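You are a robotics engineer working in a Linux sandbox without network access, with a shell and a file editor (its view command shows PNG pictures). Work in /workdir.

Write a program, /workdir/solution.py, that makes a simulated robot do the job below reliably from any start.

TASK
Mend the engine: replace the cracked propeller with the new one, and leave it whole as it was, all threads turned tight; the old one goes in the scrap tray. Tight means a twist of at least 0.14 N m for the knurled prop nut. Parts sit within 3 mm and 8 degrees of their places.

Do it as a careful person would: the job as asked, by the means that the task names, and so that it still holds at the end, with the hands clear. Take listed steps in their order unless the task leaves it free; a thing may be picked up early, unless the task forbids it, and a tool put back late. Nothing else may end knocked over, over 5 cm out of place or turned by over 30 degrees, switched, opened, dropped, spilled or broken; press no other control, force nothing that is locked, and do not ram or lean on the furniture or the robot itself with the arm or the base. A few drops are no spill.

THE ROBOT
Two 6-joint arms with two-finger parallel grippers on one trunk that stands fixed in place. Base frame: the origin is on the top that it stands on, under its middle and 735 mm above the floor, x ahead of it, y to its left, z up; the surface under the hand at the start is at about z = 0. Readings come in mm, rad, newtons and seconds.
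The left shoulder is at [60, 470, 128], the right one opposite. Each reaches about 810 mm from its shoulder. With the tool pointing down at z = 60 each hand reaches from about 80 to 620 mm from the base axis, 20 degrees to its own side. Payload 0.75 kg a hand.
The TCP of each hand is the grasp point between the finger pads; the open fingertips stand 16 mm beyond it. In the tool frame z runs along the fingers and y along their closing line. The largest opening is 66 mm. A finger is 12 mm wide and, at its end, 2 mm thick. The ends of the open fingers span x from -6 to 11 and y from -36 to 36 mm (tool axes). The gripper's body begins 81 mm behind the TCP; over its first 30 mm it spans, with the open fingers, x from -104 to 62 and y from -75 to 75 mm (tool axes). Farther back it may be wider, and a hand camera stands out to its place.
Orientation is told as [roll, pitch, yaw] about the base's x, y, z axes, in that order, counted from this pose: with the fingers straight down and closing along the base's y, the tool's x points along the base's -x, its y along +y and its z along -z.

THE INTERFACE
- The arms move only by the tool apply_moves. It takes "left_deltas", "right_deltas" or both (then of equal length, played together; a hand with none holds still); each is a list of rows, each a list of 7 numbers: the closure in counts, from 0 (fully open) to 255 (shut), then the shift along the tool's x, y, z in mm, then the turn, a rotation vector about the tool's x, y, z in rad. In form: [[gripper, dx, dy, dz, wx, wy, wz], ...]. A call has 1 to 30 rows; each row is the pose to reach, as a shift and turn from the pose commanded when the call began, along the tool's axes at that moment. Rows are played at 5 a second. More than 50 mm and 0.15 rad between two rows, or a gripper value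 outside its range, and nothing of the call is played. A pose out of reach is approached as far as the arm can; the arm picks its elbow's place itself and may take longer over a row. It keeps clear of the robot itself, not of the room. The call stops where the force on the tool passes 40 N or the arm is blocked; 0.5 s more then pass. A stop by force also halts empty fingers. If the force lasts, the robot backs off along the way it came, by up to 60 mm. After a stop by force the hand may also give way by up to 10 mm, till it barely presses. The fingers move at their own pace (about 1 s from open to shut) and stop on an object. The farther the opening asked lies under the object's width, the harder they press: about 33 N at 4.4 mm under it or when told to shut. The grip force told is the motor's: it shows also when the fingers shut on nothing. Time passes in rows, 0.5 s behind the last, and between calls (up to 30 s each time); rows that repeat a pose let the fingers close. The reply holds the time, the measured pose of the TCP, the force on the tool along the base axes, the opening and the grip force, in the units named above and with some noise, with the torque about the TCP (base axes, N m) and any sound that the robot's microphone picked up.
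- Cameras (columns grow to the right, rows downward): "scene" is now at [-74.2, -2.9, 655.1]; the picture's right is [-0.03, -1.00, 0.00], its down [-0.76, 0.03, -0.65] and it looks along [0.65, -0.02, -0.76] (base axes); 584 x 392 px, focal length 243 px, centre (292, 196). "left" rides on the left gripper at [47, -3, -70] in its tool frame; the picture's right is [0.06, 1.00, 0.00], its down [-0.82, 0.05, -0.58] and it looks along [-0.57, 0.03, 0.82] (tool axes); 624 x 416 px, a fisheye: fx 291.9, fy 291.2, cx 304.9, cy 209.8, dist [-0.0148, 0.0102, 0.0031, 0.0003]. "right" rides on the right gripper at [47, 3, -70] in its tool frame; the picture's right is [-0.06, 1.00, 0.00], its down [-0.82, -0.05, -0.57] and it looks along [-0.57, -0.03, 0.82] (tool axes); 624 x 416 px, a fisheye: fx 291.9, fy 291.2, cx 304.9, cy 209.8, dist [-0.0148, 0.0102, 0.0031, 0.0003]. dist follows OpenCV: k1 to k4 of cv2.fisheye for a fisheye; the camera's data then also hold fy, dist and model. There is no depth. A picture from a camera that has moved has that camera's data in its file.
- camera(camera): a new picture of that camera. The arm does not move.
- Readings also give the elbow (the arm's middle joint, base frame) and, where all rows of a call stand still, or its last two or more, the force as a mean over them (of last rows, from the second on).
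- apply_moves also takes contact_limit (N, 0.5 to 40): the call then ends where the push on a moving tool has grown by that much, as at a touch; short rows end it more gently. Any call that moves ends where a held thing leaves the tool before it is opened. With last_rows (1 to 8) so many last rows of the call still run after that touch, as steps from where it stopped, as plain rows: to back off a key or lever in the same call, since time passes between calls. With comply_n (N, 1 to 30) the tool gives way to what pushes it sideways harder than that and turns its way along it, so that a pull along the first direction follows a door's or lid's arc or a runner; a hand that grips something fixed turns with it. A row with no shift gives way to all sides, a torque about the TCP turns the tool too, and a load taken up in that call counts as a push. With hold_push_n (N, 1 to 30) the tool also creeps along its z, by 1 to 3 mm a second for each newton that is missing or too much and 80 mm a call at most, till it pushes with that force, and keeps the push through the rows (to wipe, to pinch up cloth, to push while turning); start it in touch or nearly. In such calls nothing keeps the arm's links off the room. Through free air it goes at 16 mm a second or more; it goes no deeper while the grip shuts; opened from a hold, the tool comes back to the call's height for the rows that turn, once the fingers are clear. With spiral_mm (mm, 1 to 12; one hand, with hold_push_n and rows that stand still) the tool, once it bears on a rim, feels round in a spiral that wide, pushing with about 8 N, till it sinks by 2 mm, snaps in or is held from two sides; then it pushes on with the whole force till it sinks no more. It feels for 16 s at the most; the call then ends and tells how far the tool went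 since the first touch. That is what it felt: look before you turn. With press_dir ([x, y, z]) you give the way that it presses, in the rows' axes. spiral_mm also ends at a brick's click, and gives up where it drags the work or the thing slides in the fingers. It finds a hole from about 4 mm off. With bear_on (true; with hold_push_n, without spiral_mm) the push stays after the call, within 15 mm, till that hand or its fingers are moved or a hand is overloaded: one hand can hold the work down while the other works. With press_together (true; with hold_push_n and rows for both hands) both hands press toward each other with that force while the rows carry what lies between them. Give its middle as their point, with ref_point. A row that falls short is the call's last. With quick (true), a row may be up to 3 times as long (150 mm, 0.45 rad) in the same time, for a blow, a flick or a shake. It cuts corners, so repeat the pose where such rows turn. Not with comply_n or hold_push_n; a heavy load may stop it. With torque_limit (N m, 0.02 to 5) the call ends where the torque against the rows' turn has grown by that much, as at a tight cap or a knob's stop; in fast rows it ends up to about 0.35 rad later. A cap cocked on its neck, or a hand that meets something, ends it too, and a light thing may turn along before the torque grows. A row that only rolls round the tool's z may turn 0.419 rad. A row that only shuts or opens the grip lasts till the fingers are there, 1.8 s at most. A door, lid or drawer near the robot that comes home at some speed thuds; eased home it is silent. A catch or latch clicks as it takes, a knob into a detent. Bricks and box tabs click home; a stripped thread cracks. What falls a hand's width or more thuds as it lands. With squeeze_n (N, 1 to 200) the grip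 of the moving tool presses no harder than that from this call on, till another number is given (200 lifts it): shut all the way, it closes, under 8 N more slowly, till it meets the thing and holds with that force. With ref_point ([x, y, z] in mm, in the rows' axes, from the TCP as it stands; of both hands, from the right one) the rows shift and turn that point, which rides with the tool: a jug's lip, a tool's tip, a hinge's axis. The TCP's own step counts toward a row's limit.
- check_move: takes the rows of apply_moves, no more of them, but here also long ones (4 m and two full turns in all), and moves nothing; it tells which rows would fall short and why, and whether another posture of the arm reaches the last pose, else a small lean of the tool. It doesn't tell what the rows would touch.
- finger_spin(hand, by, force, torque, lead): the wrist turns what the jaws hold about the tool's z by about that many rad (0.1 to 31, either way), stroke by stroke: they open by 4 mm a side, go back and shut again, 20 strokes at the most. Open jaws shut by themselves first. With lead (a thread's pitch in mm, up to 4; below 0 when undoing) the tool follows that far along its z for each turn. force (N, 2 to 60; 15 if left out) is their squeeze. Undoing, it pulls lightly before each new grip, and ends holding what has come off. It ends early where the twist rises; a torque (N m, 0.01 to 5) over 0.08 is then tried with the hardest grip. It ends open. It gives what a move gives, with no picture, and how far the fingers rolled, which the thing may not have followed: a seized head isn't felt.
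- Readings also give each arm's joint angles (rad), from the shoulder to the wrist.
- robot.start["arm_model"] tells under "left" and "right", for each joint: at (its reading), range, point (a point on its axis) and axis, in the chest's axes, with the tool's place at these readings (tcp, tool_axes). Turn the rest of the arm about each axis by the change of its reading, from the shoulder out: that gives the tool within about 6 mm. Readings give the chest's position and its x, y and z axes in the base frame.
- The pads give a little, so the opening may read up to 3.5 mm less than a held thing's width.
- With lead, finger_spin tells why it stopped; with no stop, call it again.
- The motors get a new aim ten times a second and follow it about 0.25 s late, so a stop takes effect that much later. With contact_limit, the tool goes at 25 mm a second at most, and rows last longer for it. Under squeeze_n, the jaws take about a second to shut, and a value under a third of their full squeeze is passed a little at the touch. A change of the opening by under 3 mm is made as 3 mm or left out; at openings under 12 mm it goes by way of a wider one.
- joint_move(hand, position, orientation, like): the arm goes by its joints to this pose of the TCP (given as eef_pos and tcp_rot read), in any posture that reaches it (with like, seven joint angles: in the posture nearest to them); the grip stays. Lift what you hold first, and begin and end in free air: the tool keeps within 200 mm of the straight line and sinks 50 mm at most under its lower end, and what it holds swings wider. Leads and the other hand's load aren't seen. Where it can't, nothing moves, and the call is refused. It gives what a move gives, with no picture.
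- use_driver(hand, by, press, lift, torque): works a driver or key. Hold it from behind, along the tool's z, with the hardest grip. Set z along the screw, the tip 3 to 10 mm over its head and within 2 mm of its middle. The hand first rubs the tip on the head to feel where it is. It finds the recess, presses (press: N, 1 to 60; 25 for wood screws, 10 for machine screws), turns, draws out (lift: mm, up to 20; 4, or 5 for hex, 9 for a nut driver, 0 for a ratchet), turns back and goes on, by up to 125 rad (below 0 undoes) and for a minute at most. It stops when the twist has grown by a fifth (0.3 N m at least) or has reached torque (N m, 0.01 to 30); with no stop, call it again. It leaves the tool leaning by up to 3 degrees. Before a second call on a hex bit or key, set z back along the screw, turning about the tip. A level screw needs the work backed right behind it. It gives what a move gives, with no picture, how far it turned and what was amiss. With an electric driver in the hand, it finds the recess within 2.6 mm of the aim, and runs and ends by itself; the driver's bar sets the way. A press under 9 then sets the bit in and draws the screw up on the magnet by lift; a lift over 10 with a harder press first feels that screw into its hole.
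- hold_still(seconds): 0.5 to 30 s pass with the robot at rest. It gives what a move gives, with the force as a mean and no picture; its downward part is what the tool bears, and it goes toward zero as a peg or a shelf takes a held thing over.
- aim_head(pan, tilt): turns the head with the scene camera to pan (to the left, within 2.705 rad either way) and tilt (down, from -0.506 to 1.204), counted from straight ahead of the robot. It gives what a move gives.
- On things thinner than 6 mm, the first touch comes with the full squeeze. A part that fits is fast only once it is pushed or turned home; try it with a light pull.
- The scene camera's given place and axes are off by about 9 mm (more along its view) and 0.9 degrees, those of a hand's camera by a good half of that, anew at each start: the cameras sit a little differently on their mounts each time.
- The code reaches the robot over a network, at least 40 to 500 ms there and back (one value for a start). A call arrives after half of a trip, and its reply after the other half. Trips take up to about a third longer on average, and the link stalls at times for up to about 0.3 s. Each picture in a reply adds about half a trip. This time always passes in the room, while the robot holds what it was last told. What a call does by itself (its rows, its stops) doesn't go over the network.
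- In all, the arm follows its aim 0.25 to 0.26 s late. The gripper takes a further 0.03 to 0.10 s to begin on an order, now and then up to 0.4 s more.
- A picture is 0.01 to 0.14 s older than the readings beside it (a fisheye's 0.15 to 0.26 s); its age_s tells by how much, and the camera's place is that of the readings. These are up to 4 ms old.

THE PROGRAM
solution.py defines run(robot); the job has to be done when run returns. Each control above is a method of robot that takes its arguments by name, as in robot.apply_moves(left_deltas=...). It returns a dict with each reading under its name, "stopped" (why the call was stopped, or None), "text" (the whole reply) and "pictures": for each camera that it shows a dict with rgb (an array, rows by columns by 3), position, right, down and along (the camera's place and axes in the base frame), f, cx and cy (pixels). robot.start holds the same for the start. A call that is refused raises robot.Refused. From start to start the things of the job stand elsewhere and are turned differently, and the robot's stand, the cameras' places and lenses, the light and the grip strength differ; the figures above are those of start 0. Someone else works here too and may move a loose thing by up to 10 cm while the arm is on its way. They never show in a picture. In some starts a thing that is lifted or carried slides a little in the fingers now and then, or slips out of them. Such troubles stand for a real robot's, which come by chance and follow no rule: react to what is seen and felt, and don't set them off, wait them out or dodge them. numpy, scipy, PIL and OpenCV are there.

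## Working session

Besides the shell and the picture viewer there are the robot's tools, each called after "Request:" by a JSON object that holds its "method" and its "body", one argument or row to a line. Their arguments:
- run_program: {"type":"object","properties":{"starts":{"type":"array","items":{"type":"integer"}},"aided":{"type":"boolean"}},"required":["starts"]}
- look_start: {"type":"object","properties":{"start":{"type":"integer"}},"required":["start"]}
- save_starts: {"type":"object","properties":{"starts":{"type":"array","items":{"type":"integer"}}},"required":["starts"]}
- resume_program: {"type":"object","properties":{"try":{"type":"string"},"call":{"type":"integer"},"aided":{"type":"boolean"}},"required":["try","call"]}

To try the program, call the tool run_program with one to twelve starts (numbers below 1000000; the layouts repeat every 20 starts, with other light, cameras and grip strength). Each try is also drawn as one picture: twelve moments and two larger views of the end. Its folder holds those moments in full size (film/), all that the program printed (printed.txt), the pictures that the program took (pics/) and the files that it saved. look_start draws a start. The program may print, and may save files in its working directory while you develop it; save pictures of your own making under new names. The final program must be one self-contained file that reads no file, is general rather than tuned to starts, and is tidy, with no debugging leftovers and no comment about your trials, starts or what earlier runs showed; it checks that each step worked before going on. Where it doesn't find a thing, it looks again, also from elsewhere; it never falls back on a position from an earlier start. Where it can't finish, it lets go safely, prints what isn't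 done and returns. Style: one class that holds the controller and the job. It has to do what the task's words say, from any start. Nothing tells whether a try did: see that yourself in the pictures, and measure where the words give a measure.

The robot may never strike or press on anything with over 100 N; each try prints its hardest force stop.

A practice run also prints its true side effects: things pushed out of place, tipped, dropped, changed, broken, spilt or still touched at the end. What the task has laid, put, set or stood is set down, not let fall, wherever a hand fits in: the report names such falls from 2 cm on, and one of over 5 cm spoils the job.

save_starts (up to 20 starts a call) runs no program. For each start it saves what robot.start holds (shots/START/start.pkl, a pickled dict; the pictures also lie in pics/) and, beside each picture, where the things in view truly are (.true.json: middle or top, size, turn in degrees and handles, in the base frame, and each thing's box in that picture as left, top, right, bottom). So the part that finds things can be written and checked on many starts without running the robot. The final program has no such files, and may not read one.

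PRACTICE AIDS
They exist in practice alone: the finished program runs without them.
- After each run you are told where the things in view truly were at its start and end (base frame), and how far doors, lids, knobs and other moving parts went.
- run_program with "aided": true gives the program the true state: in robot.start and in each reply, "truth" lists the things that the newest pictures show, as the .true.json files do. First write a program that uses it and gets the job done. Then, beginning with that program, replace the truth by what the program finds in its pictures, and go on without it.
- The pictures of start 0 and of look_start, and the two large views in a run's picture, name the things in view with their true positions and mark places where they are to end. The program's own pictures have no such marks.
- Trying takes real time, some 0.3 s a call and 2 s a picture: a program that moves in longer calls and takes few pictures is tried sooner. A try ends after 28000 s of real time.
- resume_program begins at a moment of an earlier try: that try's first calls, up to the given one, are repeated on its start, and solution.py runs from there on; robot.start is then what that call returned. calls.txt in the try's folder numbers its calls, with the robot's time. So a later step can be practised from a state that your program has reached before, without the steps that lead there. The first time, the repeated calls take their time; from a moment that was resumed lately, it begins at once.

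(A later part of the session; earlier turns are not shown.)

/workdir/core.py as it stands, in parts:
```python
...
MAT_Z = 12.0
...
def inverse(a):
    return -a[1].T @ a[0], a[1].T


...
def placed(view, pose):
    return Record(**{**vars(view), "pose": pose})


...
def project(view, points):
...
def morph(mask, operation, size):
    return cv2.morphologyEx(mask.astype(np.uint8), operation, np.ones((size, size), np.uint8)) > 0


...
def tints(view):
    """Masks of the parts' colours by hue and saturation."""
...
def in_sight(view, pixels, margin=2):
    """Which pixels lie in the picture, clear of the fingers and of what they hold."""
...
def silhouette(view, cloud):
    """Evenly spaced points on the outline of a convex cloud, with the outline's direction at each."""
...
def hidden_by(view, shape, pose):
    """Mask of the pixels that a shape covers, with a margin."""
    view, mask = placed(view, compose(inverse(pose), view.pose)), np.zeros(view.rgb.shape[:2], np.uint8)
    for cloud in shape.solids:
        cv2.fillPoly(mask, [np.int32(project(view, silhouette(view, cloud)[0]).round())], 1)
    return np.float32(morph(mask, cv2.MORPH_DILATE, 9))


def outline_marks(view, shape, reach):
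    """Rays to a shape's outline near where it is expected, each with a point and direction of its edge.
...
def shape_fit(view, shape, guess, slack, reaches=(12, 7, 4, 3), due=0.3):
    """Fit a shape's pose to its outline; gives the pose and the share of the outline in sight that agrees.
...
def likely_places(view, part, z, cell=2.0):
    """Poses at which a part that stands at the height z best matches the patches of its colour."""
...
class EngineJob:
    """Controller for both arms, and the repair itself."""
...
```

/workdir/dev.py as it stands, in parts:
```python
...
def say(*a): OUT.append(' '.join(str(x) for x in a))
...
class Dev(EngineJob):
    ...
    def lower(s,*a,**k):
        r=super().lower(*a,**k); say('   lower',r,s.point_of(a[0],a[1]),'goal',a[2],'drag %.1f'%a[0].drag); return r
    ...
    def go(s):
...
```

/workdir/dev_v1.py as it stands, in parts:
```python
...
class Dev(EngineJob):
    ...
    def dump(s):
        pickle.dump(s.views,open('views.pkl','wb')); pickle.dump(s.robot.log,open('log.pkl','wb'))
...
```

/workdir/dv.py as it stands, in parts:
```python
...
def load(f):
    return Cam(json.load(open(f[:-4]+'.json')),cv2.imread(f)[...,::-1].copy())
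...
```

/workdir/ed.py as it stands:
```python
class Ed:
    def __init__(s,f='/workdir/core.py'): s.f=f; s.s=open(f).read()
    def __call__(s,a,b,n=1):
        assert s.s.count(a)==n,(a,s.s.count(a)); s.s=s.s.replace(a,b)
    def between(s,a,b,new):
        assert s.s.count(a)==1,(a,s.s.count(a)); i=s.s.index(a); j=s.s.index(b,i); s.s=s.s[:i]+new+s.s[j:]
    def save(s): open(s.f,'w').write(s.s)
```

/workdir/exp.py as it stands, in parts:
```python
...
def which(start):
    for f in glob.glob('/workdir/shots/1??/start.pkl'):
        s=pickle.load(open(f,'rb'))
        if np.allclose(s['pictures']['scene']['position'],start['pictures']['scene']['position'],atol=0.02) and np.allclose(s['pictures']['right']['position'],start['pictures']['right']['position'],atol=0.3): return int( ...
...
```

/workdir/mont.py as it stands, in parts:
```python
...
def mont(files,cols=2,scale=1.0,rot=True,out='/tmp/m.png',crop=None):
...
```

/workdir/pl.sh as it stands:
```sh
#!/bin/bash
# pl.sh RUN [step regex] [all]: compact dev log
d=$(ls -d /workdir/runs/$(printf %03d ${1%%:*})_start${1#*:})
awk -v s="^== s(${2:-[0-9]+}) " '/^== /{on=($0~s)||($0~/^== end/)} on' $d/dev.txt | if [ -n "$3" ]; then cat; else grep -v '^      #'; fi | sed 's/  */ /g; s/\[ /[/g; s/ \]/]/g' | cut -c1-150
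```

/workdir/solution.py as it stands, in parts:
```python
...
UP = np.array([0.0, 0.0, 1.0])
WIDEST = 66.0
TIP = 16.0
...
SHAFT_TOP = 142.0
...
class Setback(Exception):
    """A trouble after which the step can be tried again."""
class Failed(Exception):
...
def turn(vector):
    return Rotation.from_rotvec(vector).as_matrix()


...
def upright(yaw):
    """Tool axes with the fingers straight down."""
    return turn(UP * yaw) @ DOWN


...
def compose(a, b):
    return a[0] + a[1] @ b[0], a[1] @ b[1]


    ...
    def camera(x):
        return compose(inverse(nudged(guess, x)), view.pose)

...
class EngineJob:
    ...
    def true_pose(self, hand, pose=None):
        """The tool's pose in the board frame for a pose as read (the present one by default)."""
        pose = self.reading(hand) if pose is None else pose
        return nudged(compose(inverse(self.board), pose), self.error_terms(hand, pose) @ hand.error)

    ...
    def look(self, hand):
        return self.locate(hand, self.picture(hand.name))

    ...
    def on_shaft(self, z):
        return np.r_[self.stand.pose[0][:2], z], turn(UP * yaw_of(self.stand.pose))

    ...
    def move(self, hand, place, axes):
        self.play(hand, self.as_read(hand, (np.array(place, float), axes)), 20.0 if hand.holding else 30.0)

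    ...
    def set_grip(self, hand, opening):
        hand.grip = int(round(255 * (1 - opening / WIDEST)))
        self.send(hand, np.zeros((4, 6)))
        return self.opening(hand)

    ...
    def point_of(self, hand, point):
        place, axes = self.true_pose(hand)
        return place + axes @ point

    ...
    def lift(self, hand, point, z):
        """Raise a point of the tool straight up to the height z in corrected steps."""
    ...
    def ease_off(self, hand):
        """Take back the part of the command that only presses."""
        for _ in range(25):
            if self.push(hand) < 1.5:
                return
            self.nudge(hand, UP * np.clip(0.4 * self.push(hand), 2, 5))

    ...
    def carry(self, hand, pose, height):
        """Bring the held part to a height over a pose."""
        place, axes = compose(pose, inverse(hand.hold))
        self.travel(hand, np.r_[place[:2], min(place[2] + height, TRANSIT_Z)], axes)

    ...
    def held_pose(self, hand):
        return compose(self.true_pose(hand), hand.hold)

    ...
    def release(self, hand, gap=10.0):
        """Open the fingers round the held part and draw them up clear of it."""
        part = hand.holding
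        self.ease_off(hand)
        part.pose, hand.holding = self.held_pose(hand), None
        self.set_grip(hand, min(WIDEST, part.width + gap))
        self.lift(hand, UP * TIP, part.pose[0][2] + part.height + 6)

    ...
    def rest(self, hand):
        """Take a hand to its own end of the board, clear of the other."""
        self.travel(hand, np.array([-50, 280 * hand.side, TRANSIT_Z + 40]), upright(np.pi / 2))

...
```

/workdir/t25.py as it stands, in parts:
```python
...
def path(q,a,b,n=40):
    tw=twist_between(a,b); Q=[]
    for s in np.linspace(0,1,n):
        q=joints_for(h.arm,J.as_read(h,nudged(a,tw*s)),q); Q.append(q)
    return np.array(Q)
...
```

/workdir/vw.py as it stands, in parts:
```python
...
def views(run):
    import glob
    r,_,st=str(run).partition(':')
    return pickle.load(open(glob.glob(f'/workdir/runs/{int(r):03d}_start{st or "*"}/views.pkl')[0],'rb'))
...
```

```bash
cd /workdir && cat > /tmp/e.py <<'E'
import sys; sys.path.insert(0,'/workdir')
from ed import Ed
rep=Ed()
rep.between('    def draw_off(self, hand, part):','    def carry(self','''    def pull(self, hand):
        """Pull the gripped part upward; if it holds fast or the engine comes along, go slack and give false."""
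        start, axes = self.held_pose(hand)[0], self.true_pose(hand)[1]
        for _ in range(30):
            self.steer(hand, hand.hold[0], start, axes, 5.0 if self.force(hand) > -20 else 2.5)
            rise = self.held_pose(hand)[0][2] - start[2]
            if rise > 3 and self.force(hand) > -14:
                return True
            if rise > 4 or self.force(hand) < -35:
                break
        for _ in range(20):
            if self.force(hand) < 0:
                self.steer(hand, hand.hold[0], start, axes, -4.0)
        return False

    def pull_with_help(self, hand):
        """Pull while the left hand, reaching in from the side under a blade, presses the base plate down."""
        left, tip = self.left, UP * TIP
        spot, axes = compose(self.on_shaft(PLATE_TOP), (np.array([-22, 38, 0]), SIDEWAYS))
        way_in = [(self.true_pose(left)[0], upright(0)),
                  (spot - axes @ tip + [-20, 150, 110], axes), (spot - axes @ tip + [-10, 25, 25], axes)]
        try:
            for pose in way_in:
                self.move(left, *pose)
                self.look(left)
            self.set_grip(left, 0)
            self.lower(left, tip, spot - UP * 5, axes, spot[2] + 5)
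            if self.point_of(left, tip)[2] > spot[2] + 8:
                return False
            for _ in range(15):
                if self.push(left) < 22:
                    self.steer(left, tip, spot, axes, -3.0, 0.3)
            return self.pull(hand)
        finally:
            self.ease_off(left)
            self.lift(left, tip, spot[2] + 10)
            for pose in way_in[:0:-1] + way_in[:1]:
                self.move(left, *pose)
            self.set_grip(left, WIDEST)
            self.rest(left)

    def draw_off(self, hand, part):
        """Lift the gripped part off the shaft, or let it go again if it does not come."""
        part.mounted = False
        if not (self.pull(hand) or part is self.cone and self.pull_with_help(hand)):
            self.release(hand)
            part.mounted = True
            raise Setback("the %s does not come off" % part.name)
        self.lift(hand, hand.hold[0], SHAFT_TOP + 6)

''')
rep('way_in[:0:-1] + way_in[:1]','reversed(way_in)')
rep('''    def push(self, hand):
        """The upward force on the tool beyond what the joints' friction shows on the way down."""
        return self.now[hand.name + "_force"][2] - hand.drag
''','''    def force(self, hand):
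        return self.now[hand.name + "_force"][2]

    def push(self, hand):
        """The upward force on the tool beyond what the joints' friction shows on the way down."""
        return self.force(hand) - hand.drag
''')
rep('free.append(abs(self.now[hand.name + "_force"][2]))','free.append(abs(self.force(hand)))')
rep('NUT_HOME = 126.0\n','NUT_HOME = 126.0\nPLATE_TOP = 23.0\n')
rep('''(np.array([-22, 38, 0]), SIDEWAYS))''','''(np.array([-22, 38, 0]), sideways))''')
rep('''        left, tip = self.left, UP * TIP
''','''        left, tip = self.left, UP * TIP
        sideways = turn(UP * np.radians(55)) @ turn([np.radians(-47), 0, 0]) @ upright(np.pi)
''')
rep.save()
E
python /tmp/e.py && cat > exp2.py <<'E'
from dev import *
class Exp(Dev):
    asked=0
    def pull(s,hand):
        s.asked+=1
        if s.asked==1 and not s.real: return False
        r=super().pull(hand); say('  PULL',r)
        return r
    def steer(s,hand,point,goal,axes,rise,gain=0.5):
        super().steer(hand,point,goal,axes,rise,gain)
        if hand is s.left and s.push(hand)>22: s.robot.camera(camera='scene'); s.robot.camera(camera='left')
    def steps(s): return super().steps()[:2]
def run(robot):
    from exp import which
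    e=Exp(robot); e.real=which(robot.start)==105; e.go()
E
echo "import sys; sys.path.insert(0,'/workdir')
from exp2 import run" > solution.py; python - <<'E'
import json,glob
for n in range(100,125):
    T=json.load(open(glob.glob(f'/workdir/shots/{n}/pics/*scene*.true.json')[0])); T=T['things'] if isinstance(T,dict) else T
    print(n,[t.get('centre') or t.get('middle') for t in T if 'board' in t['name']][0][:2],end='; ')
E
```

```text
100 [369.0, -10.0]; 101 [370.0, -20.0]; 102 [370.0, -70.0]; 103 [374.0, -55.0]; 104 [370.0, -20.0]; 105 [370.0, -20.0]; 106 [370.0, -20.0]; 107 [370.0, -20.0]; 108 [371.0, -29.0]; 109 [371.0, -20.0]; 110 [370.0, -20.0]; 111 [370.0, -70.0]; 112 [324.0, -81.0]; 113 [370.0, -20.0]; 114 [370.0, -20.0]; 115 [370.0, -70.0]; 116 [370.0, -20.0]; 117 [370.0, -70.0]; 118 [370.0, -20.0]; 119 [370.0, -20.0]; 120 [369.0, -10.0]; 121 [370.0, -20.0]; 122 [370.0, -70.0]; 123 [374.0, -55.0]; 124 [370.0, -20.0]; 
```

Request:
{"method": "run_program", "body": {
  "starts": [105,112,102,103],
  "aided": true
}}

```text
start 105: the program ran to its end; ended at 212 s after 134 calls; force stops 0; side effects: none; picture: runs/031_start105/film.png
truly, at the start (base frame, mm): engine stand middle [328.0, -20.0, 77.0], turned -90.0 degrees; new propeller middle [440.0, -240.0, 26.0], turned -90.0 degrees; spinner cone middle [330.0, -20.0, 140.0], turned -90.0 degrees; cracked propeller middle [330.0, -20.0, 115.0], turned -90.0 degrees; scrap tray top [460.0, 185.0, 16.0], turned -90.0 degrees; scrap tray middle [460.0, 185.0, 23.0], turned -90.0 degrees; teal project board middle [370.0, -20.0, 14.0], turned -90.0 degrees; engine leaflet middle [639.0, -38.0, 133.0], turned -91.0 degrees
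truly, at the end (base frame, mm): engine stand middle [328.0, -23.0, 77.0], turned -92.0 degrees; new propeller middle [440.0, -240.0, 26.0], turned -90.0 degrees; prop washer middle [330.0, -23.0, 124.0], turned -92.0 degrees; knurled prop nut middle [330.0, -23.0, 133.0], turned -92.0 degrees; spinner cone middle [290.0, -300.0, 46.0], turned -90.0 degrees; cracked propeller middle [330.0, -23.0, 115.0], turned -92.0 degrees; scrap tray top [460.0, 185.0, 16.0], turned -90.0 degrees; scrap tray middle [460.0, 185.0, 23.0], turned -90.0 degrees; teal project board middle [370.0, -20.0, 14.0], turned -90.0 degrees; engine leaflet middle [639.0, -38.0, 133.0], turned -91.0 degrees
The engine is mended.

start 112: the program ran to its end; ended at 169 s after 129 calls; force stops 0; side effects: none; picture: runs/031_start112/film.png
truly, at the start (base frame, mm): engine stand middle [282.0, -81.0, 77.0], turned -89.0 degrees; new propeller middle [397.0, -300.0, 26.0], turned -89.0 degrees; spinner cone middle [284.0, -81.0, 140.0], turned -89.0 degrees; cracked propeller middle [284.0, -81.0, 115.0], turned -89.0 degrees; scrap tray top [412.0, 125.0, 16.0], turned -89.0 degrees; teal project board middle [324.0, -81.0, 14.0], turned -89.0 degrees; scrap tray middle [412.0, 125.0, 23.0], turned -89.0 degrees; engine leaflet middle [593.0, -70.0, 133.0], turned -90.0 degrees
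truly, at the end (base frame, mm): engine stand middle [282.0, -81.0, 77.0], turned -89.0 degrees; new propeller middle [397.0, -300.0, 26.0], turned -89.0 degrees; prop washer middle [284.0, -81.0, 124.0], turned -89.0 degrees; knurled prop nut middle [284.0, -81.0, 133.0], turned -89.0 degrees; spinner cone middle [246.0, -362.0, 46.0], turned -89.0 degrees; cracked propeller middle [284.0, -81.0, 115.0], turned -89.0 degrees; scrap tray top [412.0, 125.0, 16.0], turned -89.0 degrees; scrap tray middle [412.0, 125.0, 23.0], turned -89.0 degrees; teal project board middle [324.0, -81.0, 14.0], turned -89.0 degrees; engine leaflet middle [593.0, -70.0, 133.0], turned -90.0 degrees
The engine is mended.

start 102: the program ran to its end; ended at 177 s after 134 calls; force stops 0; side effects: none; picture: runs/031_start102/film.png
truly, at the start (base frame, mm): engine stand middle [328.0, -70.0, 77.0], turned -90.0 degrees; new propeller middle [440.0, -290.0, 26.0], turned -90.0 degrees; spinner cone middle [330.0, -70.0, 140.0], turned -90.0 degrees; cracked propeller middle [330.0, -70.0, 115.0], turned -90.0 degrees; scrap tray top [460.0, 135.0, 16.0], turned -90.0 degrees; teal project board middle [370.0, -70.0, 14.0], turned -90.0 degrees; scrap tray middle [460.0, 135.0, 23.0], turned -90.0 degrees; engine leaflet middle [644.0, -190.0, 133.0], turned -89.0 degrees
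truly, at the end (base frame, mm): engine stand middle [328.0, -70.0, 77.0], turned -90.0 degrees; new propeller middle [440.0, -290.0, 26.0], turned -90.0 degrees; prop washer middle [330.0, -70.0, 124.0], turned -90.0 degrees; knurled prop nut middle [330.0, -70.0, 133.0], turned -90.0 degrees; spinner cone middle [291.0, -350.0, 46.0], turned -91.0 degrees; cracked propeller middle [330.0, -70.0, 115.0], turned -90.0 degrees; scrap tray top [460.0, 135.0, 16.0], turned -90.0 degrees; scrap tray middle [460.0, 135.0, 23.0], turned -90.0 degrees; teal project board middle [370.0, -70.0, 14.0], turned -90.0 degrees; engine leaflet middle [644.0, -190.0, 133.0], turned -89.0 degrees
The engine is mended.

start 103: the program ran to its end; ended at 168 s after 128 calls; force stops 0; side effects: none; picture: runs/031_start103/film.png
truly, at the start (base frame, mm): engine stand middle [332.0, -56.0, 77.0], turned -89.0 degrees; new propeller middle [448.0, -274.0, 26.0], turned -89.0 degrees; spinner cone middle [334.0, -56.0, 140.0], turned -89.0 degrees; cracked propeller middle [334.0, -56.0, 115.0], turned -89.0 degrees; scrap tray top [460.0, 151.0, 16.0], turned -89.0 degrees; teal project board middle [374.0, -55.0, 14.0], turned -89.0 degrees; scrap tray middle [460.0, 151.0, 23.0], turned -89.0 degrees; engine leaflet middle [643.0, -70.0, 133.0], turned -90.0 degrees
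truly, at the end (base frame, mm): engine stand middle [332.0, -56.0, 77.0], turned -89.0 degrees; new propeller middle [448.0, -274.0, 26.0], turned -89.0 degrees; prop washer middle [334.0, -56.0, 124.0], turned -89.0 degrees; knurled prop nut middle [334.0, -56.0, 133.0], turned -89.0 degrees; spinner cone middle [298.0, -337.0, 46.0], turned -89.0 degrees; cracked propeller middle [334.0, -56.0, 115.0], turned -89.0 degrees; scrap tray top [460.0, 151.0, 16.0], turned -89.0 degrees; scrap tray middle [460.0, 151.0, 23.0], turned -89.0 degrees; teal project board middle [374.0, -55.0, 14.0], turned -89.0 degrees; engine leaflet middle [643.0, -70.0, 133.0], turned -90.0 degrees
The engine is mended.
```

```bash
cd /workdir; ./pl.sh 31:105 1 all | sed -n '24,135p' | cut -c1-90 | head -120; ls runs/031_start112/pics | grep scene; python mont.py $(for s in 105 112; do ls runs/031_start$s/pics/*scene.png | tail -1; done) -c 2 -s 2.4 -x 150 100 420 330
```

```text
 TRUE #25 spinner cone [-41. -2. 106. 0. 0.]
 TRUE #25 cracked propeller [-41. -2. 109. 0. 0.]
 #25 r [-41.4 -2.3 105.5] cz14 Fz -10.4 Tz 0.06 op 54.9 
 #26 r [-41.6 -3. 105.8] cz19 Fz -14.3 Tz 0.05 op 54.9 
 TRUE #27 engine stand [-43. -2. 14. 0. 0.]
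 TRUE #27 spinner cone [-41. -2. 109. 0. 0.]
 TRUE #27 cracked propeller [-41. -2. 111. 0. 0.]
 #27 r [-41.4 -2.4 108.3] cz21 Fz -23.2 Tz 0.02 op 54.9 
 TRUE #28 engine stand [-42. 0. 15. 0. 0.]
 TRUE #28 spinner cone [-40. 0. 109. 0. 0.]
 TRUE #28 cracked propeller [-40. 0. 111. 0. 0.]
 #28 r [-40. -0.9 108.8] cz23 Fz -19.1 Tz 0.01 op 54.9 
 TRUE #29 engine stand [-42. 0. 17. 0. 0.]
 TRUE #29 spinner cone [-40. -1. 111. 0. 0.]
 TRUE #29 cracked propeller [-40. 0. 113. 0. 0.]
 #29 r [-40.2 -1.3 110.5] cz27 Fz -20.1 Tz -0.03 op 54.9 
 TRUE #30 engine stand [-41. 2. 14. 0. 1.]
 TRUE #30 spinner cone [-39. 1. 109. 0. 1.]
 TRUE #30 cracked propeller [-39. 2. 110. 0. 1.]
 #30 r [-38.9 1. 108.6] cz25 Fz -16.3 Tz -0.02 op 54.9 
 TRUE #31 engine stand [-40. 3. 12. 0. 0.]
 TRUE #31 spinner cone [-39. 3. 106. -1. 0.]
 #31 r [-38.5 2.2 105.8] cz23 Fz -4.6 Tz -0.02 op 54.9 
 #32 r [-38.8 2.4 105.9] cz19 Fz -0.9 Tz -0.04 op 54.9 
 #33 r [-39.3 2.3 106.] cz15 Fz -0.9 Tz -0.01 op 54.9 
 #34 r [-39.5 1.9 106.1] cz11 Fz -4.4 Tz -0.02 op 54.9 
 TRUE #35 engine stand [-41. 1. 12. -1. 1.]
 TRUE #35 spinner cone [-40. 1. 106. -1. 1.]
 #35 r [-39.6 1.1 106.] cz7 Fz 2.7 Tz -0.06 op 54.9 
 PULL False
 #36 l [-50.8 280.8 239.6] cz-0 Fz 0.1 Tz 0.05 op 66.0 
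 view6 #37 l sup74 sur [0.7 0.5 0.5] tool [-50.1 281.2 240.1]
 TRUE #38 cracked propeller [-40. 0. 109. -1. 1.]
 #38 l [-91.8 193.2 143.6] cz0 Fz -0.5 Tz 0.21 op 66.0 
 view7 #39 l sup62 sur [-0.7 -0.8 0.6] tool [-92.4 192.3 144.2]
 TRUE #40 engine stand [-41. -1. 12. -1. 0.]
 TRUE #40 spinner cone [-40. -1. 106. -1. 0.]
 #40 l [-82. 70. 61.2] cz-2 Fz 6.2 Tz -0.13 op 66.0 
 view8 #41 l sup35 sur [0.2 0.1 0.] tool [-81.7 70.1 61.2]
 #42 l [-81.5 69.2 60.8] cz-2 Fz 1.9 Tz -0.04 op 0.0 
 TRUE #43 cracked propeller [-39. -2. 109. -2. 0.]
 #43 l [-77. 57.2 60.9] cz-2 Fz 1.9 Tz -0.09 op 0.0 
 #44 l [-74.8 50.9 60.3] cz-2 Fz 0.7 Tz -0.22 op 0.0 
 #45 l [-73.3 46.6 60.1] cz-2 Fz 1.5 Tz -0.16 op 0.0 
 #46 l [-72.6 46.1 54.1] cz-2 Fz 1.7 Tz 0.0 op 0.0 
 #47 l [-71.9 45. 50.5] cz-2 Fz 2.2 Tz 0.11 op 0.0 
 #48 l [-71.4 44.8 47.8] cz-2 Fz 2.6 Tz 0.11 op 0.0 
 #49 l [-71.3 44.3 46.] cz-3 Fz 2.9 Tz 0.21 op 0.0 
 #50 l [-70.9 43.9 44.1] cz-3 Fz 2.8 Tz 0.23 op 0.0 
 #51 l [-70.9 43.4 42.6] cz-3 Fz 1.8 Tz 0.19 op 0.0 
 #52 l [-70.8 42.5 42.4] cz-5 Fz 2.7 Tz 0.2 op 0.0 
 #53 l [-70.7 42.6 41.6] cz-5 Fz 2.8 Tz 0.15 op 0.0 
 #54 l [-71.8 42.4 41.4] cz-5 Fz 3.8 Tz 0.18 op 0.0 
 #55 l [-72.6 42.9 40.7] cz-5 Fz 1.4 Tz 0.09 op 0.0 
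 #56 l [-72.9 43.8 39.4] cz-6 Fz 2.7 Tz 0.21 op 0.0 
 #57 l [-72.9 43.4 38.] cz-6 Fz 2.6 Tz 0.21 op 0.0 
 #58 l [-72.4 42.8 37.4] cz-8 Fz 4.5 Tz 0.17 op 0.0 
 #59 l [-72.2 42.3 37.4] cz-10 Fz 5.3 Tz 0.2 op 0.0 
 #60 l [-72.1 41.9 37.1] cz-11 Fz 7.9 Tz 0.21 op 0.0 
 lower False [-62.3 35. 26.5] goal [-62.4 37.1 18.] drag 2.7
 #61 l [-71.7 41.4 37.2] cz-14 Fz 11.6 Tz 0.16 op 0.0 
 TRUE #62 spinner cone [-39. -3. 106. -1. 0.]
 #62 l [-71.7 41.2 37.3] cz-18 Fz 14.4 Tz -0.08 op 0.0 
 #63 l [-71.5 41.1 37.3] cz-21 Fz 16.1 Tz -0.1 op 0.0 
 TRUE #64 engine stand [-41. -3. 12. -2. 0.]
 #64 l [-71. 40.2 37.] cz-23 Fz 17.6 Tz 0.07 op 0.0 
 #65 l [-71. 40.1 37.] cz-26 Fz 18.7 Tz 0.01 op 0.0 
 #66 l [-70.8 40. 37.] cz-29 Fz 19.3 Tz -0.01 op 0.0 
 #67 l [-70.7 39.6 37.1] cz-32 Fz 22.7 Tz 0.19 op 0.0 
 #68 l [-70.6 39.4 37.1] cz-35 Fz 24.4 Tz 0.2 op 0.0 
 #69 l [-70.6 39.4 37.] cz-38 Fz 26.7 Tz -0.05 op 0.0 
 TRUE #71 prop washer [-39. -3. 121. -2. 0.]
 TRUE #71 knurled prop nut [-39. -3. 126. -2. 0.]
 #72 r [-39.3 -2.5 105.2] cz13 Fz -17.0 Tz 0.01 op 54.9 
 #73 r [-39.4 -2.7 105.4] cz18 Fz -21.9 Tz -0.01 op 54.9 
 TRUE #74 spinner cone [-40. -2. 112. -1. 0.]
 !! #74 None ['heard: pop']
 #74 r [-39.7 -3.5 111.4] cz14 Fz -4.5 Tz 0.03 op 54.9 
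 PULL True
 #75 l [-70.6 39.2 37.] cz-33 Fz 22.1 Tz -0.11 op 0.0 
 #76 l [-71.2 40.5 37.] cz-28 Fz 16.9 Tz -0.09 op 0.0 
 TRUE #77 spinner cone [-40. -2. 114. -1. 0.]
 #77 l [-72.2 42.9 37.4] cz-24 Fz 13.8 Tz -0.14 op 0.0 
 #78 l [-72.7 44.1 37.4] cz-19 Fz 10.9 Tz -0.19 op 0.0 
 #79 l [-73.1 45.1 37.5] cz-16 Fz 9.0 Tz -0.19 op 0.0 
 #80 l [-73.8 45.9 37.6] cz-13 Fz 7.1 Tz -0.23 op 0.0 
 TRUE #81 spinner cone [-40. -3. 116. -1. 0.]
 #81 l [-74.2 46.4 37.6] cz-11 Fz 5.7 Tz -0.24 op 0.0 
 #82 l [-74.4 47.4 37.8] cz-10 Fz 3.1 Tz -0.26 op 0.0 
 #83 l [-75.4 49.7 37.9] cz-5 Fz 2.3 Tz -0.23 op 0.0 
 #84 l [-76. 51.6 37.8] cz0 Fz 0.2 Tz -0.23 op 0.0 
 #85 l [-75.4 52.9 38.3] cz5 Fz -2.4 Tz -0.15 op 0.0 
 #86 l [-74.9 52.7 39.3] cz9 Fz -2.5 Tz -0.01 op 0.0 
 TRUE #87 spinner cone [-40. -3. 118. -1. 1.]
 #87 l [-74.6 50.3 43.] cz10 Fz -4.5 Tz 0.21 op 0.0 
 #88 l [-74.5 48.1 47.6] cz11 Fz -3.6 Tz 0.09 op 0.0 
 #89 l [-79.2 69.1 53.5] cz5 Fz -3.4 Tz 0.21 op 0.0 
 #90 l [-91.4 192.5 142.1] cz2 Fz -1.7 Tz 0.03 op 0.0 
 TRUE #91 drone prop [-74. 729. 215. 83. 0.]
 #91 l [-52.7 281.9 239.2] cz0 Fz -3.5 Tz 0.02 op 0.0 
 TRUE #92 spinner cone [-40. -3. 120. -1. 1.]
 #92 l [-52.6 281.8 239.2] cz0 Fz 1.8 Tz 0.02 op 66.0 
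 #93 l [-51.9 281.4 240.1] cz-0 Fz -0.7 Tz -0.04 op 66.0 
 TRUE #94 spinner cone [-40. -4. 122. -1. 1.]
 #94 r [-40. -3.4 122.1] cz9 Fz -3.9 Tz 0.0 op 54.9 
 TRUE #95 spinner cone [-39. -2. 132. -1. 1.]
 #95 r [-39.1 -1.9 132.] cz4 Fz -3.9 Tz 0.01 op 54.9 
 TRUE #96 spinner cone [-40. -3. 135. -1. 1.]
 #96 r [-39.7 -3. 135.] cz6 Fz -2.9 Tz 0.02 op 54.9 
 TRUE #97 spinner cone [-40. -3. 143. -1. 1.]
 #97 r [-39.6 -2.3 143.2] cz2 Fz -3.5 Tz 0.01 op 54.9 
 TRUE #98 spinner cone [-40. -3. 149. -1. 1.]
000_scene.json
000_scene.png
074_scene.json
074_scene.png
```

View /tmp/m.png

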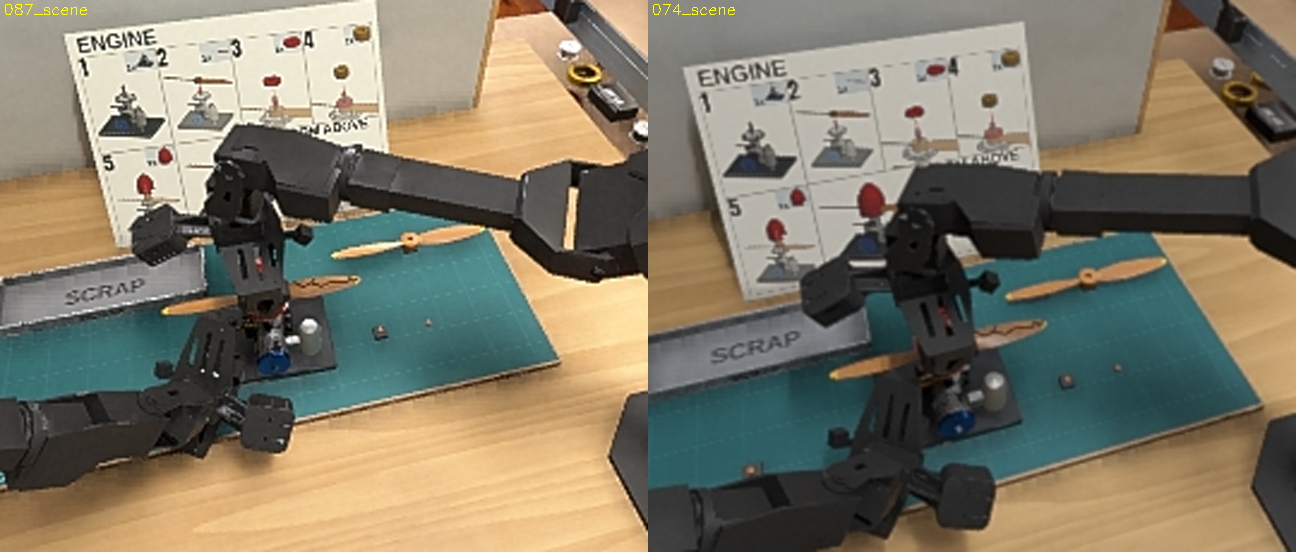

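```bash
cd /workdir && cat > /tmp/e.py <<'E'
import sys; sys.path.insert(0,'/workdir')
from ed import Ed
rep=Ed()
rep('''        try:
            for pose in way_in:
                self.move(left, *pose)
                self.look(left)
            self.set_grip(left, 0)
''','''        self.set_grip(left, 0)
        try:
            for pose in way_in:
                self.move(left, *pose)
                self.look(left)
''')
rep.save()
E
python /tmp/e.py; cat > cand.py <<'E'
# features of all global-search candidates
from vw import *
import glob,re
from multiprocessing import Pool
NAMES={'engine':'engine stand','washer':'prop washer','prop nut':'knurled prop nut'}
def truths(d):
    L=open(d+'/dev.txt').read().split('\n'); T={}; at={}
    for l in L:
        m=re.match(r'\s*TRUE #(\d+) (.*) \[(.*)\]',l)
        if m: T[m[2]]=np.array(m[3].split(),float)
        m=re.match(r'  view(\d+)',l)
        if m: at[int(m[1])]=dict(T)
    return at
def job():
    st=pickle.load(open('/workdir/shots/0/start.pkl','rb'))
    class R: start=st; Refused=Exception
    J=EngineJob(R); return J,{p.name:p for p in J.parts+[J.stand,J.tray]}
def clean(v): return Record(**{k:x for k,x in vars(v).items() if k not in('tints','soft')})
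def one(d):
    V=pickle.load(open(d+'/views.pkl','rb')); J,P=job(); out=[]; at=truths(d)
    for i,v in list(enumerate(V))[2:]:
        if not v.sure: continue
        v=clean(v)
        if 130<v.tool[0][2]<175 and np.hypot(v.tool[0][0]+40,v.tool[0][1])<30 and i%4: continue
        for name in sys.argv[2].split(','):
            if name==v.holding: continue
            part=P[name]; ts=[at[i].get(n) for n in('new propeller','cracked propeller')] if 'propeller' in name else [at[i].get(NAMES.get(name,name))]
            ts=[t for t in ts if t is not None and t[2]<40]
            seen=False
            for rank,g in enumerate(likely_places(v,part,part.floor)):
                pose,sup=shape_fit(v,part,g,[8,8,4*(part.floor>MAT_Z),0,0,0.08*part.oblong],due=0.75)
                e=min([np.hypot(*(pose[0]-t[:3])[:2]) for t in ts]+[99]); seen|=e<8
                pv=placed(v,compose(inverse(pose),v.pose)); mk,count,total=outline_marks(pv,part,3)
                m=hidden_by(v,part,pose)>0; ringm=morph(m,cv2.MORPH_DILATE,9)&~m; inner=morph(m,cv2.MORPH_ERODE,13)
                teal=tints(v)['teal'][ringm].mean() if ringm.any() else 0; fill=tints(v)[part.tint][inner].mean() if inner.any() else 0
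                out.append((name,d[5:],i,rank,e,sup,count,total,teal,fill,pose[0],v.tool[0]))
            for t in ts:
                if not seen and in_sight(v,project(v,(t[:3]+part.solids[0])[None]),4).all(): out.append((name,d[5:],i,-1,0,0,0,0,0,0,t[:3],v.tool[0]))
    return out
if __name__=='__main__':
    D=[d for r in sys.argv[1].split(',') for d in sorted(glob.glob('runs/%03d_*'%int(r)))]
    with Pool(2) as p: O=sum(p.map(one,D),[])
    pickle.dump(O,open('/tmp/cand.pkl','wb'))
E
time python cand.py 28,29 "prop nut,washer"; cat > cand2.py <<'E'
import pickle,numpy as np,sys
np.set_printoptions(precision=2,suppress=True,linewidth=200)
O=pickle.load(open('/tmp/cand.pkl','rb'))
for name in sorted({o[0] for o in O}):
    o=[x for x in O if x[0]==name]; T=[x for x in o if x[3]>=0 and x[4]<8]; F=[x for x in o if x[3]>=0 and x[4]>=8]
    print(name,'true',len(T),'false',len(F),'no candidate',sum(x[3]<0 for x in o))
    bins=np.r_[np.arange(0,1.01,.1),2]
    print(' sup T',np.histogram([x[5] for x in T],bins)[0]); print(' sup F',np.histogram([x[5] for x in F],bins)[0])
    for x in sorted(F,key=lambda x:-x[5])[:8]: print('  F',*x[1:4],np.array(x[4:10]),x[10].round(),x[11].round())
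    for x in [x for x in T if x[5]<.65 and x[6]>.9*x[7]][:12]: print('  T',*x[1:4],np.array(x[4:10]),x[10].round(),x[11].round())
E
python cand2.py
```

```text
prop nut true 318 false 2721 no candidate 4
 sup T [  0   0   0   0   4  39  12  40  72 105  46]
 sup F [1117  351  895  308   48    0    1    0    0    1    0]
  F 029_start102 50 0 [65.96  0.98 60.   60.    1.    1.  ] [  -1. -238.   12.] [   1. -246.   83.]
  F 029_start102 56 1 [99.    0.61 33.   33.    0.21  0.96] [-155. -258.   12.] [   1. -173.   79.]
  F 029_start108 84 0 [83.92  0.47 40.   40.    0.6   0.97] [  47. -169.   12.] [  47. -222.  119.]
  F 028_start140 52 0 [99.    0.47 30.   30.    0.49  0.49] [-78. 192.  12.] [-40.  -0. 152.]
  F 028_start156 20 0 [99.    0.47 23.   23.    0.44  0.97] [-42. 155.  12.] [-40.  -2. 203.]
  F 029_start101 36 0 [99.    0.47 24.   24.    0.48  1.  ] [-41. 164.  12.] [-41.  -3. 202.]
  F 029_start101 56 1 [99.    0.47 24.   24.    0.44  1.  ] [-47. 171.  12.] [-34.   8. 201.]
  F 028_start136 8 4 [99.    0.45 31.   31.    0.    0.92] [-52.  37.  12.] [-38.   2. 184.]
  T 028_start138 33 1 [ 0.17  0.65 51.   51.    1.    0.58] [   0. -241.   12.] [  72. -216.   92.]
  T 029_start100 29 0 [ 2.1   0.62 80.   80.    1.    1.  ] [   0. -141.   12.] [  -1. -147.   31.]
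  T 029_start101 68 0 [ 1.12  0.5  56.   56.    1.    0.58] [ -26. -264.   12.] [   2. -228.   84.]
  T 029_start101 69 0 [ 0.38  0.6  28.   28.    1.    0.96] [ -25. -265.   12.] [   0. -275.  216.]
  T 029_start101 72 0 [ 0.14  0.53 25.   25.    1.    0.99] [ -25. -265.   12.] [ -69. -257.  244.]
  T 029_start101 74 0 [ 0.24  0.53 25.   25.    1.    0.97] [ -25. -265.   12.] [ -40. -250.  241.]
  T 029_start106 42 0 [ 0.67  0.53 18.   18.    0.86  1.  ] [  -1. -241.   12.] [-40. 104. 254.]
  T 029_start107 22 0 [ 3.74  0.6  29.   29.    1.    0.95] [   1. -239.   12.] [   0. -244.  199.]
  T 029_start107 25 0 [ 3.82  0.53 24.   24.    1.    0.94] [   1. -239.   12.] [ -68. -260.  251.]
  T 029_start107 26 0 [ 3.7   0.63 23.   23.    1.    1.  ] [   1. -239.   12.] [ -40. -102.  254.]
  T 029_start107 27 0 [ 3.81  0.5  24.   24.    1.    0.97] [   1. -239.   12.] [ -38. -250.  249.]
  T 029_start108 36 0 [ 4.07  0.53 27.   27.    1.    0.99] [  -0. -240.   12.] [  50. -269.  221.]
washer true 93 false 2526 no candidate 0
 sup T [ 0  0  0  3 13  0  0 12 16 12 37]
 sup F [ 719  656 1050   84   17    0    0    0    0    0    0]
  F 028_start152 32 0 [82.24  0.48 31.   47.    0.44  0.98] [ -69. -269.   12.] [  73. -215.   90.]
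  F 028_start122 32 0 [79.54  0.44 31.   48.    0.42  1.  ] [ -69. -269.   12.] [  70. -216.   90.]
  F 029_start102 55 0 [99.    0.44 36.   54.    0.43  1.  ] [ -68. -270.   12.] [  -5. -175.   82.]
  F 029_start109 35 0 [79.58  0.44 27.   48.    0.45  0.98] [ -67. -269.   12.] [  69. -215.   88.]
  F 028_start131 48 1 [99.    0.44 41.   51.    0.46  0.71] [ -68. -287.   12.] [  44. -310.   32.]
  F 029_start110 34 0 [79.83  0.43 30.   46.    0.44  0.99] [ -69. -269.   12.] [  73. -214.   87.]
  F 028_start132 34 0 [78.04  0.43 32.   47.    0.43  0.99] [ -70. -269.   12.] [  71. -218.   89.]
  F 028_start135 33 0 [75.98  0.43 30.   47.    0.42  1.  ] [ -70. -269.   12.] [  69. -215.   91.]
  T 029_start106 42 0 [ 5.01  0.4  17.   17.    0.66  1.  ] [   0. -315.   12.] [-40. 104. 254.]
real	1m20.829s
user	2m28.748s
sys	0m3.130s
```

```bash
cd /workdir && cat > t26.py <<'E'
from cand import *
J,P=job(); ims=[]
for run,i,c in (('29:101',68,(-25,-265)),('29:101',72,(-25,-265)),('29:107',22,(1,-239)),('29:107',27,(1,-239)),('29:100',29,(0,-141)),('28:138',33,(0,-241))):
    v=clean(views(run)[i]); px=project(v,np.r_[c,18.]).astype(int); h=int(292*30/np.linalg.norm(v.pose[0]-np.r_[c,18]))
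    crop=lambda a:cv2.resize(np.ascontiguousarray(a[max(0,px[1]-h):px[1]+h,max(0,px[0]-h):px[0]+h]),(220,220),interpolation=cv2.INTER_CUBIC)
    ims.append(np.vstack([crop(np.uint8(255*(v.rgb[...,::-1]/255.)**.7)),crop(np.uint8(np.dstack([tints(v)['teal']*120,tints(v)['brass']*255,tints(v)['red']*255])))]))
mont(ims,6)
O=pickle.load(open('/tmp/cand.pkl','rb')); np.set_printoptions(precision=2)
for name in('prop nut','washer'):
    o=[x for x in O if x[0]==name and x[3]>=0]; sc=lambda x:x[5]+.4*x[8]
    for x in sorted([x for x in o if x[4]>=8],key=lambda x:-sc(x))[:5]: print('  F %.2f'%sc(x),*x[1:4],np.array(x[4:10]),x[10].round(),x[11].round())
    for x in sorted([x for x in o if x[4]<8 and x[6]>.9*x[7]],key=sc)[:5]: print('  T %.2f'%sc(x),*x[1:4],np.array(x[4:10]),x[10].round(),x[11].round())
E
python t26.py
```

```text
  F 1.38 029_start102 50 0 [65.96  0.98 60.   60.    1.    1.  ] [  -1. -238.   12.] [   1. -246.   83.]
  F 0.71 029_start108 84 0 [83.92  0.47 40.   40.    0.6   0.97] [  47. -169.   12.] [  47. -222.  119.]
  F 0.69 028_start135 21 1 [99.    0.4  23.   23.    0.73  0.98] [-39. 193.  12.] [-41.  -2. 200.]
  F 0.69 029_start102 56 1 [99.    0.61 33.   33.    0.21  0.96] [-155. -258.   12.] [   1. -173.   79.]
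  F 0.68 029_start120 8 0 [99.    0.4  23.   23.    0.7   0.99] [-40. 202.  12.] [-39.  -1. 187.]
  T 0.83 029_start108 72 3 [ 4.54  0.43 44.   44.    1.    0.47] [  -1. -240.   12.] [  49. -222.  119.]
  T 0.83 029_start108 78 4 [ 4.77  0.43 44.   44.    1.    0.45] [  -1. -240.   12.] [  48. -221.  118.]
  T 0.83 029_start108 84 3 [ 4.95  0.43 44.   44.    1.    0.47] [  -1. -240.   12.] [  47. -222.  119.]
  T 0.85 029_start108 62 2 [ 4.7   0.45 44.   44.    1.    0.58] [  -1. -240.   12.] [  46. -224.  119.]
  T 0.88 029_start106 42 0 [ 0.67  0.53 18.   18.    0.86  1.  ] [  -1. -241.   12.] [-40. 104. 254.]
  F 0.66 028_start152 32 0 [82.24  0.48 31.   47.    0.44  0.98] [ -69. -269.   12.] [  73. -215.   90.]
  F 0.62 029_start120 55 0 [99.    0.41 32.   32.    0.55  1.  ] [ -68. -272.   12.] [ 110. -239.   31.]
  F 0.62 029_start109 35 0 [79.58  0.44 27.   48.    0.45  0.98] [ -67. -269.   12.] [  69. -215.   88.]
  F 0.62 028_start131 48 1 [99.    0.44 41.   51.    0.46  0.71] [ -68. -287.   12.] [  44. -310.   32.]
  F 0.62 029_start102 55 0 [99.    0.44 36.   54.    0.43  1.  ] [ -68. -270.   12.] [  -5. -175.   82.]
  T 0.66 029_start106 42 0 [ 5.01  0.4  17.   17.    0.66  1.  ] [   0. -315.   12.] [-40. 104. 254.]
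  T 1.13 029_start108 90 0 [ 6.53  0.73 33.   33.    1.    0.8 ] [  -1. -311.   12.] [  52. -265.  223.]
  T 1.16 029_start108 38 0 [ 6.57  0.76 33.   33.    1.    0.85] [  -1. -311.   12.] [  53. -266.  224.]
  T 1.19 029_start108 86 0 [ 6.49  0.79 33.   33.    0.99  0.88] [  -0. -311.   12.] [  50. -271.  223.]
  T 1.19 029_start108 88 0 [ 6.55  0.79 33.   33.    1.    0.84] [  -1. -311.   12.] [  52. -265.  222.]
```

View /tmp/m.png

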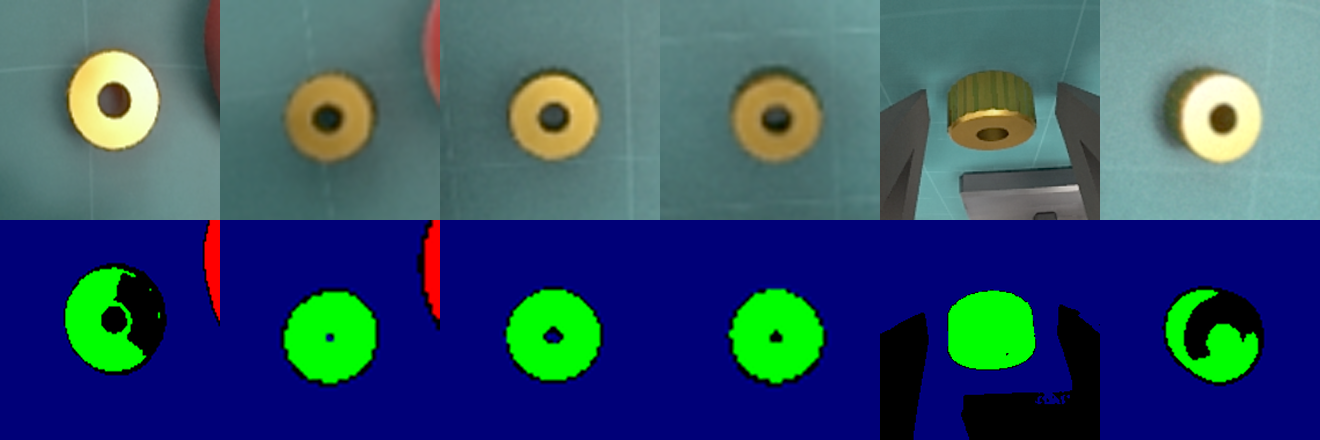

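```bash
cd /workdir && ./pl.sh 29:100 | awk '/#3[2-9][0-9]|held|SETB|FEEL|==/' | sed -n '/#32[0-9]/,/#39[0-9]/p' | head -40; ./pl.sh 29:101 7 | head -50; python - <<'E'
from cand import *
v=clean(views('29:101')[68]); px=project(v,np.r_[-26,-264,24.]).astype(int); print(v.rgb[px[1],px[0]-25:px[0]+28:3].T)
E
```

```text
== s4 #323 on
 view27 #327 r sup51 sur [0. 0.2 0.3] tool [-0.5 -239.9 83.9]
 view28 #331 r sup51 sur [-0.2 -0.3 -0.4] tool [2.1 -145. 81.7]
 view29 #345 r sup32 sur [0.2 -0.2 0.4] tool [-0.5 -146.8 30.6]
 TRUE #346 knurled prop nut [1. -139. 12. 202. 0.]
 TRUE #348 knurled prop nut [-1. -141. 12. 202. 1.]
 TRUE #349 knurled prop nut [-1. -141. 14. 202. 1.]
 TRUE #350 knurled prop nut [0. -140. 19. 202. 1.]
 TRUE #351 knurled prop nut [1. -140. 24. 202. 0.]
 TRUE #352 knurled prop nut [1. -139. 28. 202. 0.]
 TRUE #353 knurled prop nut [0. -140. 172. 202. 2.]
 TRUE #354 knurled prop nut [-45. -5. 181. 203. 0.]
 view30 #355 r sup38 sur [-0.3 -0.4 -0.4] tool [-45.6 -11.8 199.2]
 held [9.7 -0.3 2.1] world [-45.2 -19.1 192.6] y0.4 tilt [0.3 -8.5] 
 TRUE #356 knurled prop nut [-41. 4. 179. 203. 4.]
 TRUE #357 knurled prop nut [-41. 8. 177. 203. 7.]
 TRUE #358 knurled prop nut [-40. 8. 171. 203. 8.]
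 TRUE #359 knurled prop nut [-41. 10. 165. 203. 8.]
 TRUE #360 knurled prop nut [-40. 12. 161. 203. 8.]
 TRUE #361 knurled prop nut [-41. 11. 152. 203. 9.]
 TRUE #362 knurled prop nut [-40. 13. 152. 203. 9.]
 TRUE #363 knurled prop nut [-40. 13. 149. 203. 9.]
 TRUE #364 knurled prop nut [-40. 13. 146. 203. 9.]
 TRUE #365 knurled prop nut [-41. 11. 141. 203. 9.]
 TRUE #368 knurled prop nut [-41. 12. 138. 202. 9.]
 TRUE #369 knurled prop nut [-43. 13. 135. 203. 9.]
 view31 #370 r sup35 sur [0.1 0.2 0.] tool [-42.9 7.9 156.8]
 held [3.3 0. 19.] world [-42.7 11.8 137.9] y0.1 tilt [-0.8 7.8] 
 TRUE #371 prop washer [-41. -3. 121. 1. 0.]
 TRUE #371 knurled prop nut [-49. 12. 124. 203. 6.]
 view32 #372 r sup30 sur [0.2 -0.2 0.] tool [-48.5 5.5 145.1]
 held [2.8 0. 19.6] world [-48.7 11.1 126.] y0.9 tilt [0.3 3.3] 
 TRUE #373 prop washer [-41. -3. 121. 3. 0.]
 TRUE #373 knurled prop nut [-48. 14. 118. 218. 28.]
 view33 #379 r sup41 sur [-0.5 0.1 0.1] tool [-42.2 1.6 165.1]
 view34 #382 r sup75 sur [0.2 0. -0.2] tool [-39.3 -48.5 221.8]
 view35 #384 r sup90 sur [0.2 0.1 0.] tool [-29.1 -128.1 238.]
 view36 #386 r sup99 sur [-0. 0.5 -0.1] tool [59.3 -201.5 245.1]
 view37 #388 r sup97 sur [0.1 -0.3 -0.1] tool [-69.6 -260.8 243.]
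 view38 #390 r sup106 sur [-0.1 0.5 0.3] tool [-39.4 -100.7 245.4]
== s7 #498 on
 view42 #502 r sup51 sur [0. 0.3 0.] tool [1.3 -241.2 82.8]
 see prop nut True [20.1 -149.6 12.] y-0.5 
 view43 #506 r sup51 sur [-0.2 -0.4 -0.3] tool [21.8 -154.9 81.7]
 see prop nut True [20.2 -149.6 12.] y-0.5 
 lower True [19.6 -149.7 12.5] goal [20.2 -149.6 12.] drag 3.6
 view44 #520 r sup32 sur [-0. -0. 0.4] tool [19.5 -155.4 30.4]
 see prop nut True [20.2 -149.7 12.] y-0.5 
 TRUE #523 knurled prop nut [18. -151. 12. 216. 1.]
 TRUE #525 knurled prop nut [18. -150. 18. 215. 1.]
 TRUE #526 knurled prop nut [19. -149. 23. 215. 1.]
 TRUE #527 knurled prop nut [19. -149. 27. 215. 1.]
 TRUE #528 knurled prop nut [19. -148. 170. 216. 2.]
 TRUE #529 knurled prop nut [-44. -5. 180. 217. 1.]
 view45 #530 r sup34 sur [0.2 -0.5 0.3] tool [-44.4 -11.3 198.4]
 see engine True [-40.7 -2.7 12.] y1.0 
 held [2.2 1.2 -1.5] world [-45.5 -14. 198.6] y0.7 tilt [-0.1 17.3] 
 TRUE #531 knurled prop nut [-39. 6. 170. 217. 8.]
 TRUE #532 knurled prop nut [-38. 8. 164. 217. 13.]
 TRUE #533 knurled prop nut [-39. 10. 158. 217. 15.]
 TRUE #534 knurled prop nut [-39. 9. 152. 218. 16.]
 TRUE #535 knurled prop nut [-39. 8. 149. 218. 16.]
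 TRUE #538 knurled prop nut [-38. 9. 147. 218. 18.]
 TRUE #539 knurled prop nut [-39. 9. 145. 218. 17.]
 TRUE #541 knurled prop nut [-39. 9. 142. 218. 17.]
 TRUE #545 knurled prop nut [-39. 9. 141. 216. 15.]
 TRUE #546 knurled prop nut [-39. 10. 141. 212. 8.]
 TRUE #548 knurled prop nut [-39. 10. 142. 212. 6.]
 TRUE #549 knurled prop nut [-38. 10. 142. 207. 4.]
 TRUE #552 knurled prop nut [-38. 10. 142. 206. 2.]
 lower False [-40.2 -2.1 157.1] goal [-40.7 -2.7 151.] drag 2.5
 view46 #558 r sup31 sur [0.2 -0.4 -0.3] tool [-38.9 0.1 157.5]
 held [9.4 1.3 12.8] world [-40.2 3.4 142.] y1.2 tilt [-0.1 -0.] 
 see engine False [-40.7 -2.7 12.] y1.0 
 TRUE #559 knurled prop nut [-39. 10. 142. 205. 0.]
 lower False [-40.2 3.5 142.1] goal [-40.7 -2.7 131.] drag 2.5
 view47 #560 r sup26 sur [-0.2 -0.1 -0.1] tool [-39.2 -0. 157.4]
 held [10.2 1.6 11.3] world [-40.6 1.7 142.2] y0.9 tilt [-0.6 1.2] 
 see engine False [-40.7 -2.7 12.] y1.0 
 FEEL
 TRUE #562 knurled prop nut [-41. 6. 142. 205. 1.]
 view48 #565 r sup29 sur [-0.1 -0.1 0.1] tool [-41.7 -5.2 157.4]
 held [10.2 1.8 9.7] world [-43.6 -4.5 143.3] y1.4 tilt [-0.1 3.6] 
 see engine True [-41.3 -3.4 12.] y1.0 
 TRUE #567 knurled prop nut [-41. 5. 142. 205. 3.]
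 TRUE #568 knurled prop nut [-39. 6. 142. 205. 3.]
 view49 #572 r sup26 sur [0.2 -0.2 0.] tool [-39.3 -4.8 157.4]
 held [4.3 2.1 19.8] world [-41.6 8.3 141.9] y1.1 tilt [0.5 -5.9] 
 see engine False [-41.3 -3.4 12.] y1.0 
 TRUE #573 knurled prop nut [-39. -3. 142. 204. 1.]
[[244 244 244 244 244  60  61  55  50  48  55 214 244 244 244 244 235  88]
 [209 217 228 236 240  52  55  46  33  27  33 204 255 255 255 255 228  98]
 [ 75  85  96 105 128  38  52  41  28  14  14 137 191 195 200 203 173  90]]
```

```bash
cd /workdir && cat > t27.py <<'E'
from cand import *
J,P=job(); ims=[]
def draw(v,part,hold,col,im,sc):
    pv=placed(v,compose(inverse(compose(v.tool,hold)),v.pose))
    for c in part.solids:
        for p in project(pv,silhouette(pv,c)[0])[::2]: cv2.circle(im,tuple(np.int32(p*sc).tolist()),1,col,-1)
for run,i in (('29:100',30),('29:101',45),('29:101',46),('29:101',48)):
    v=clean(views(run)[i]); im=np.ascontiguousarray(np.uint8(255*(v.rgb[...,::-1]/255.)**.7)); im=cv2.resize(im,None,fx=1.6,fy=1.6)
    m=np.uint8(np.dstack([tints(v)['teal']*120,tints(v)['brass']*255,tints(v)['red']*255])); m=cv2.resize(m,None,fx=1.6,fy=1.6,interpolation=0)
    draw(v,P['prop nut'],v.hold,(0,255,0),im,1.6)
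    ims.append(np.vstack([im[130:500,330:660],m[130:500,330:660]]))
mont(ims,4)
E
python t27.py
```

```text
(no output)
```

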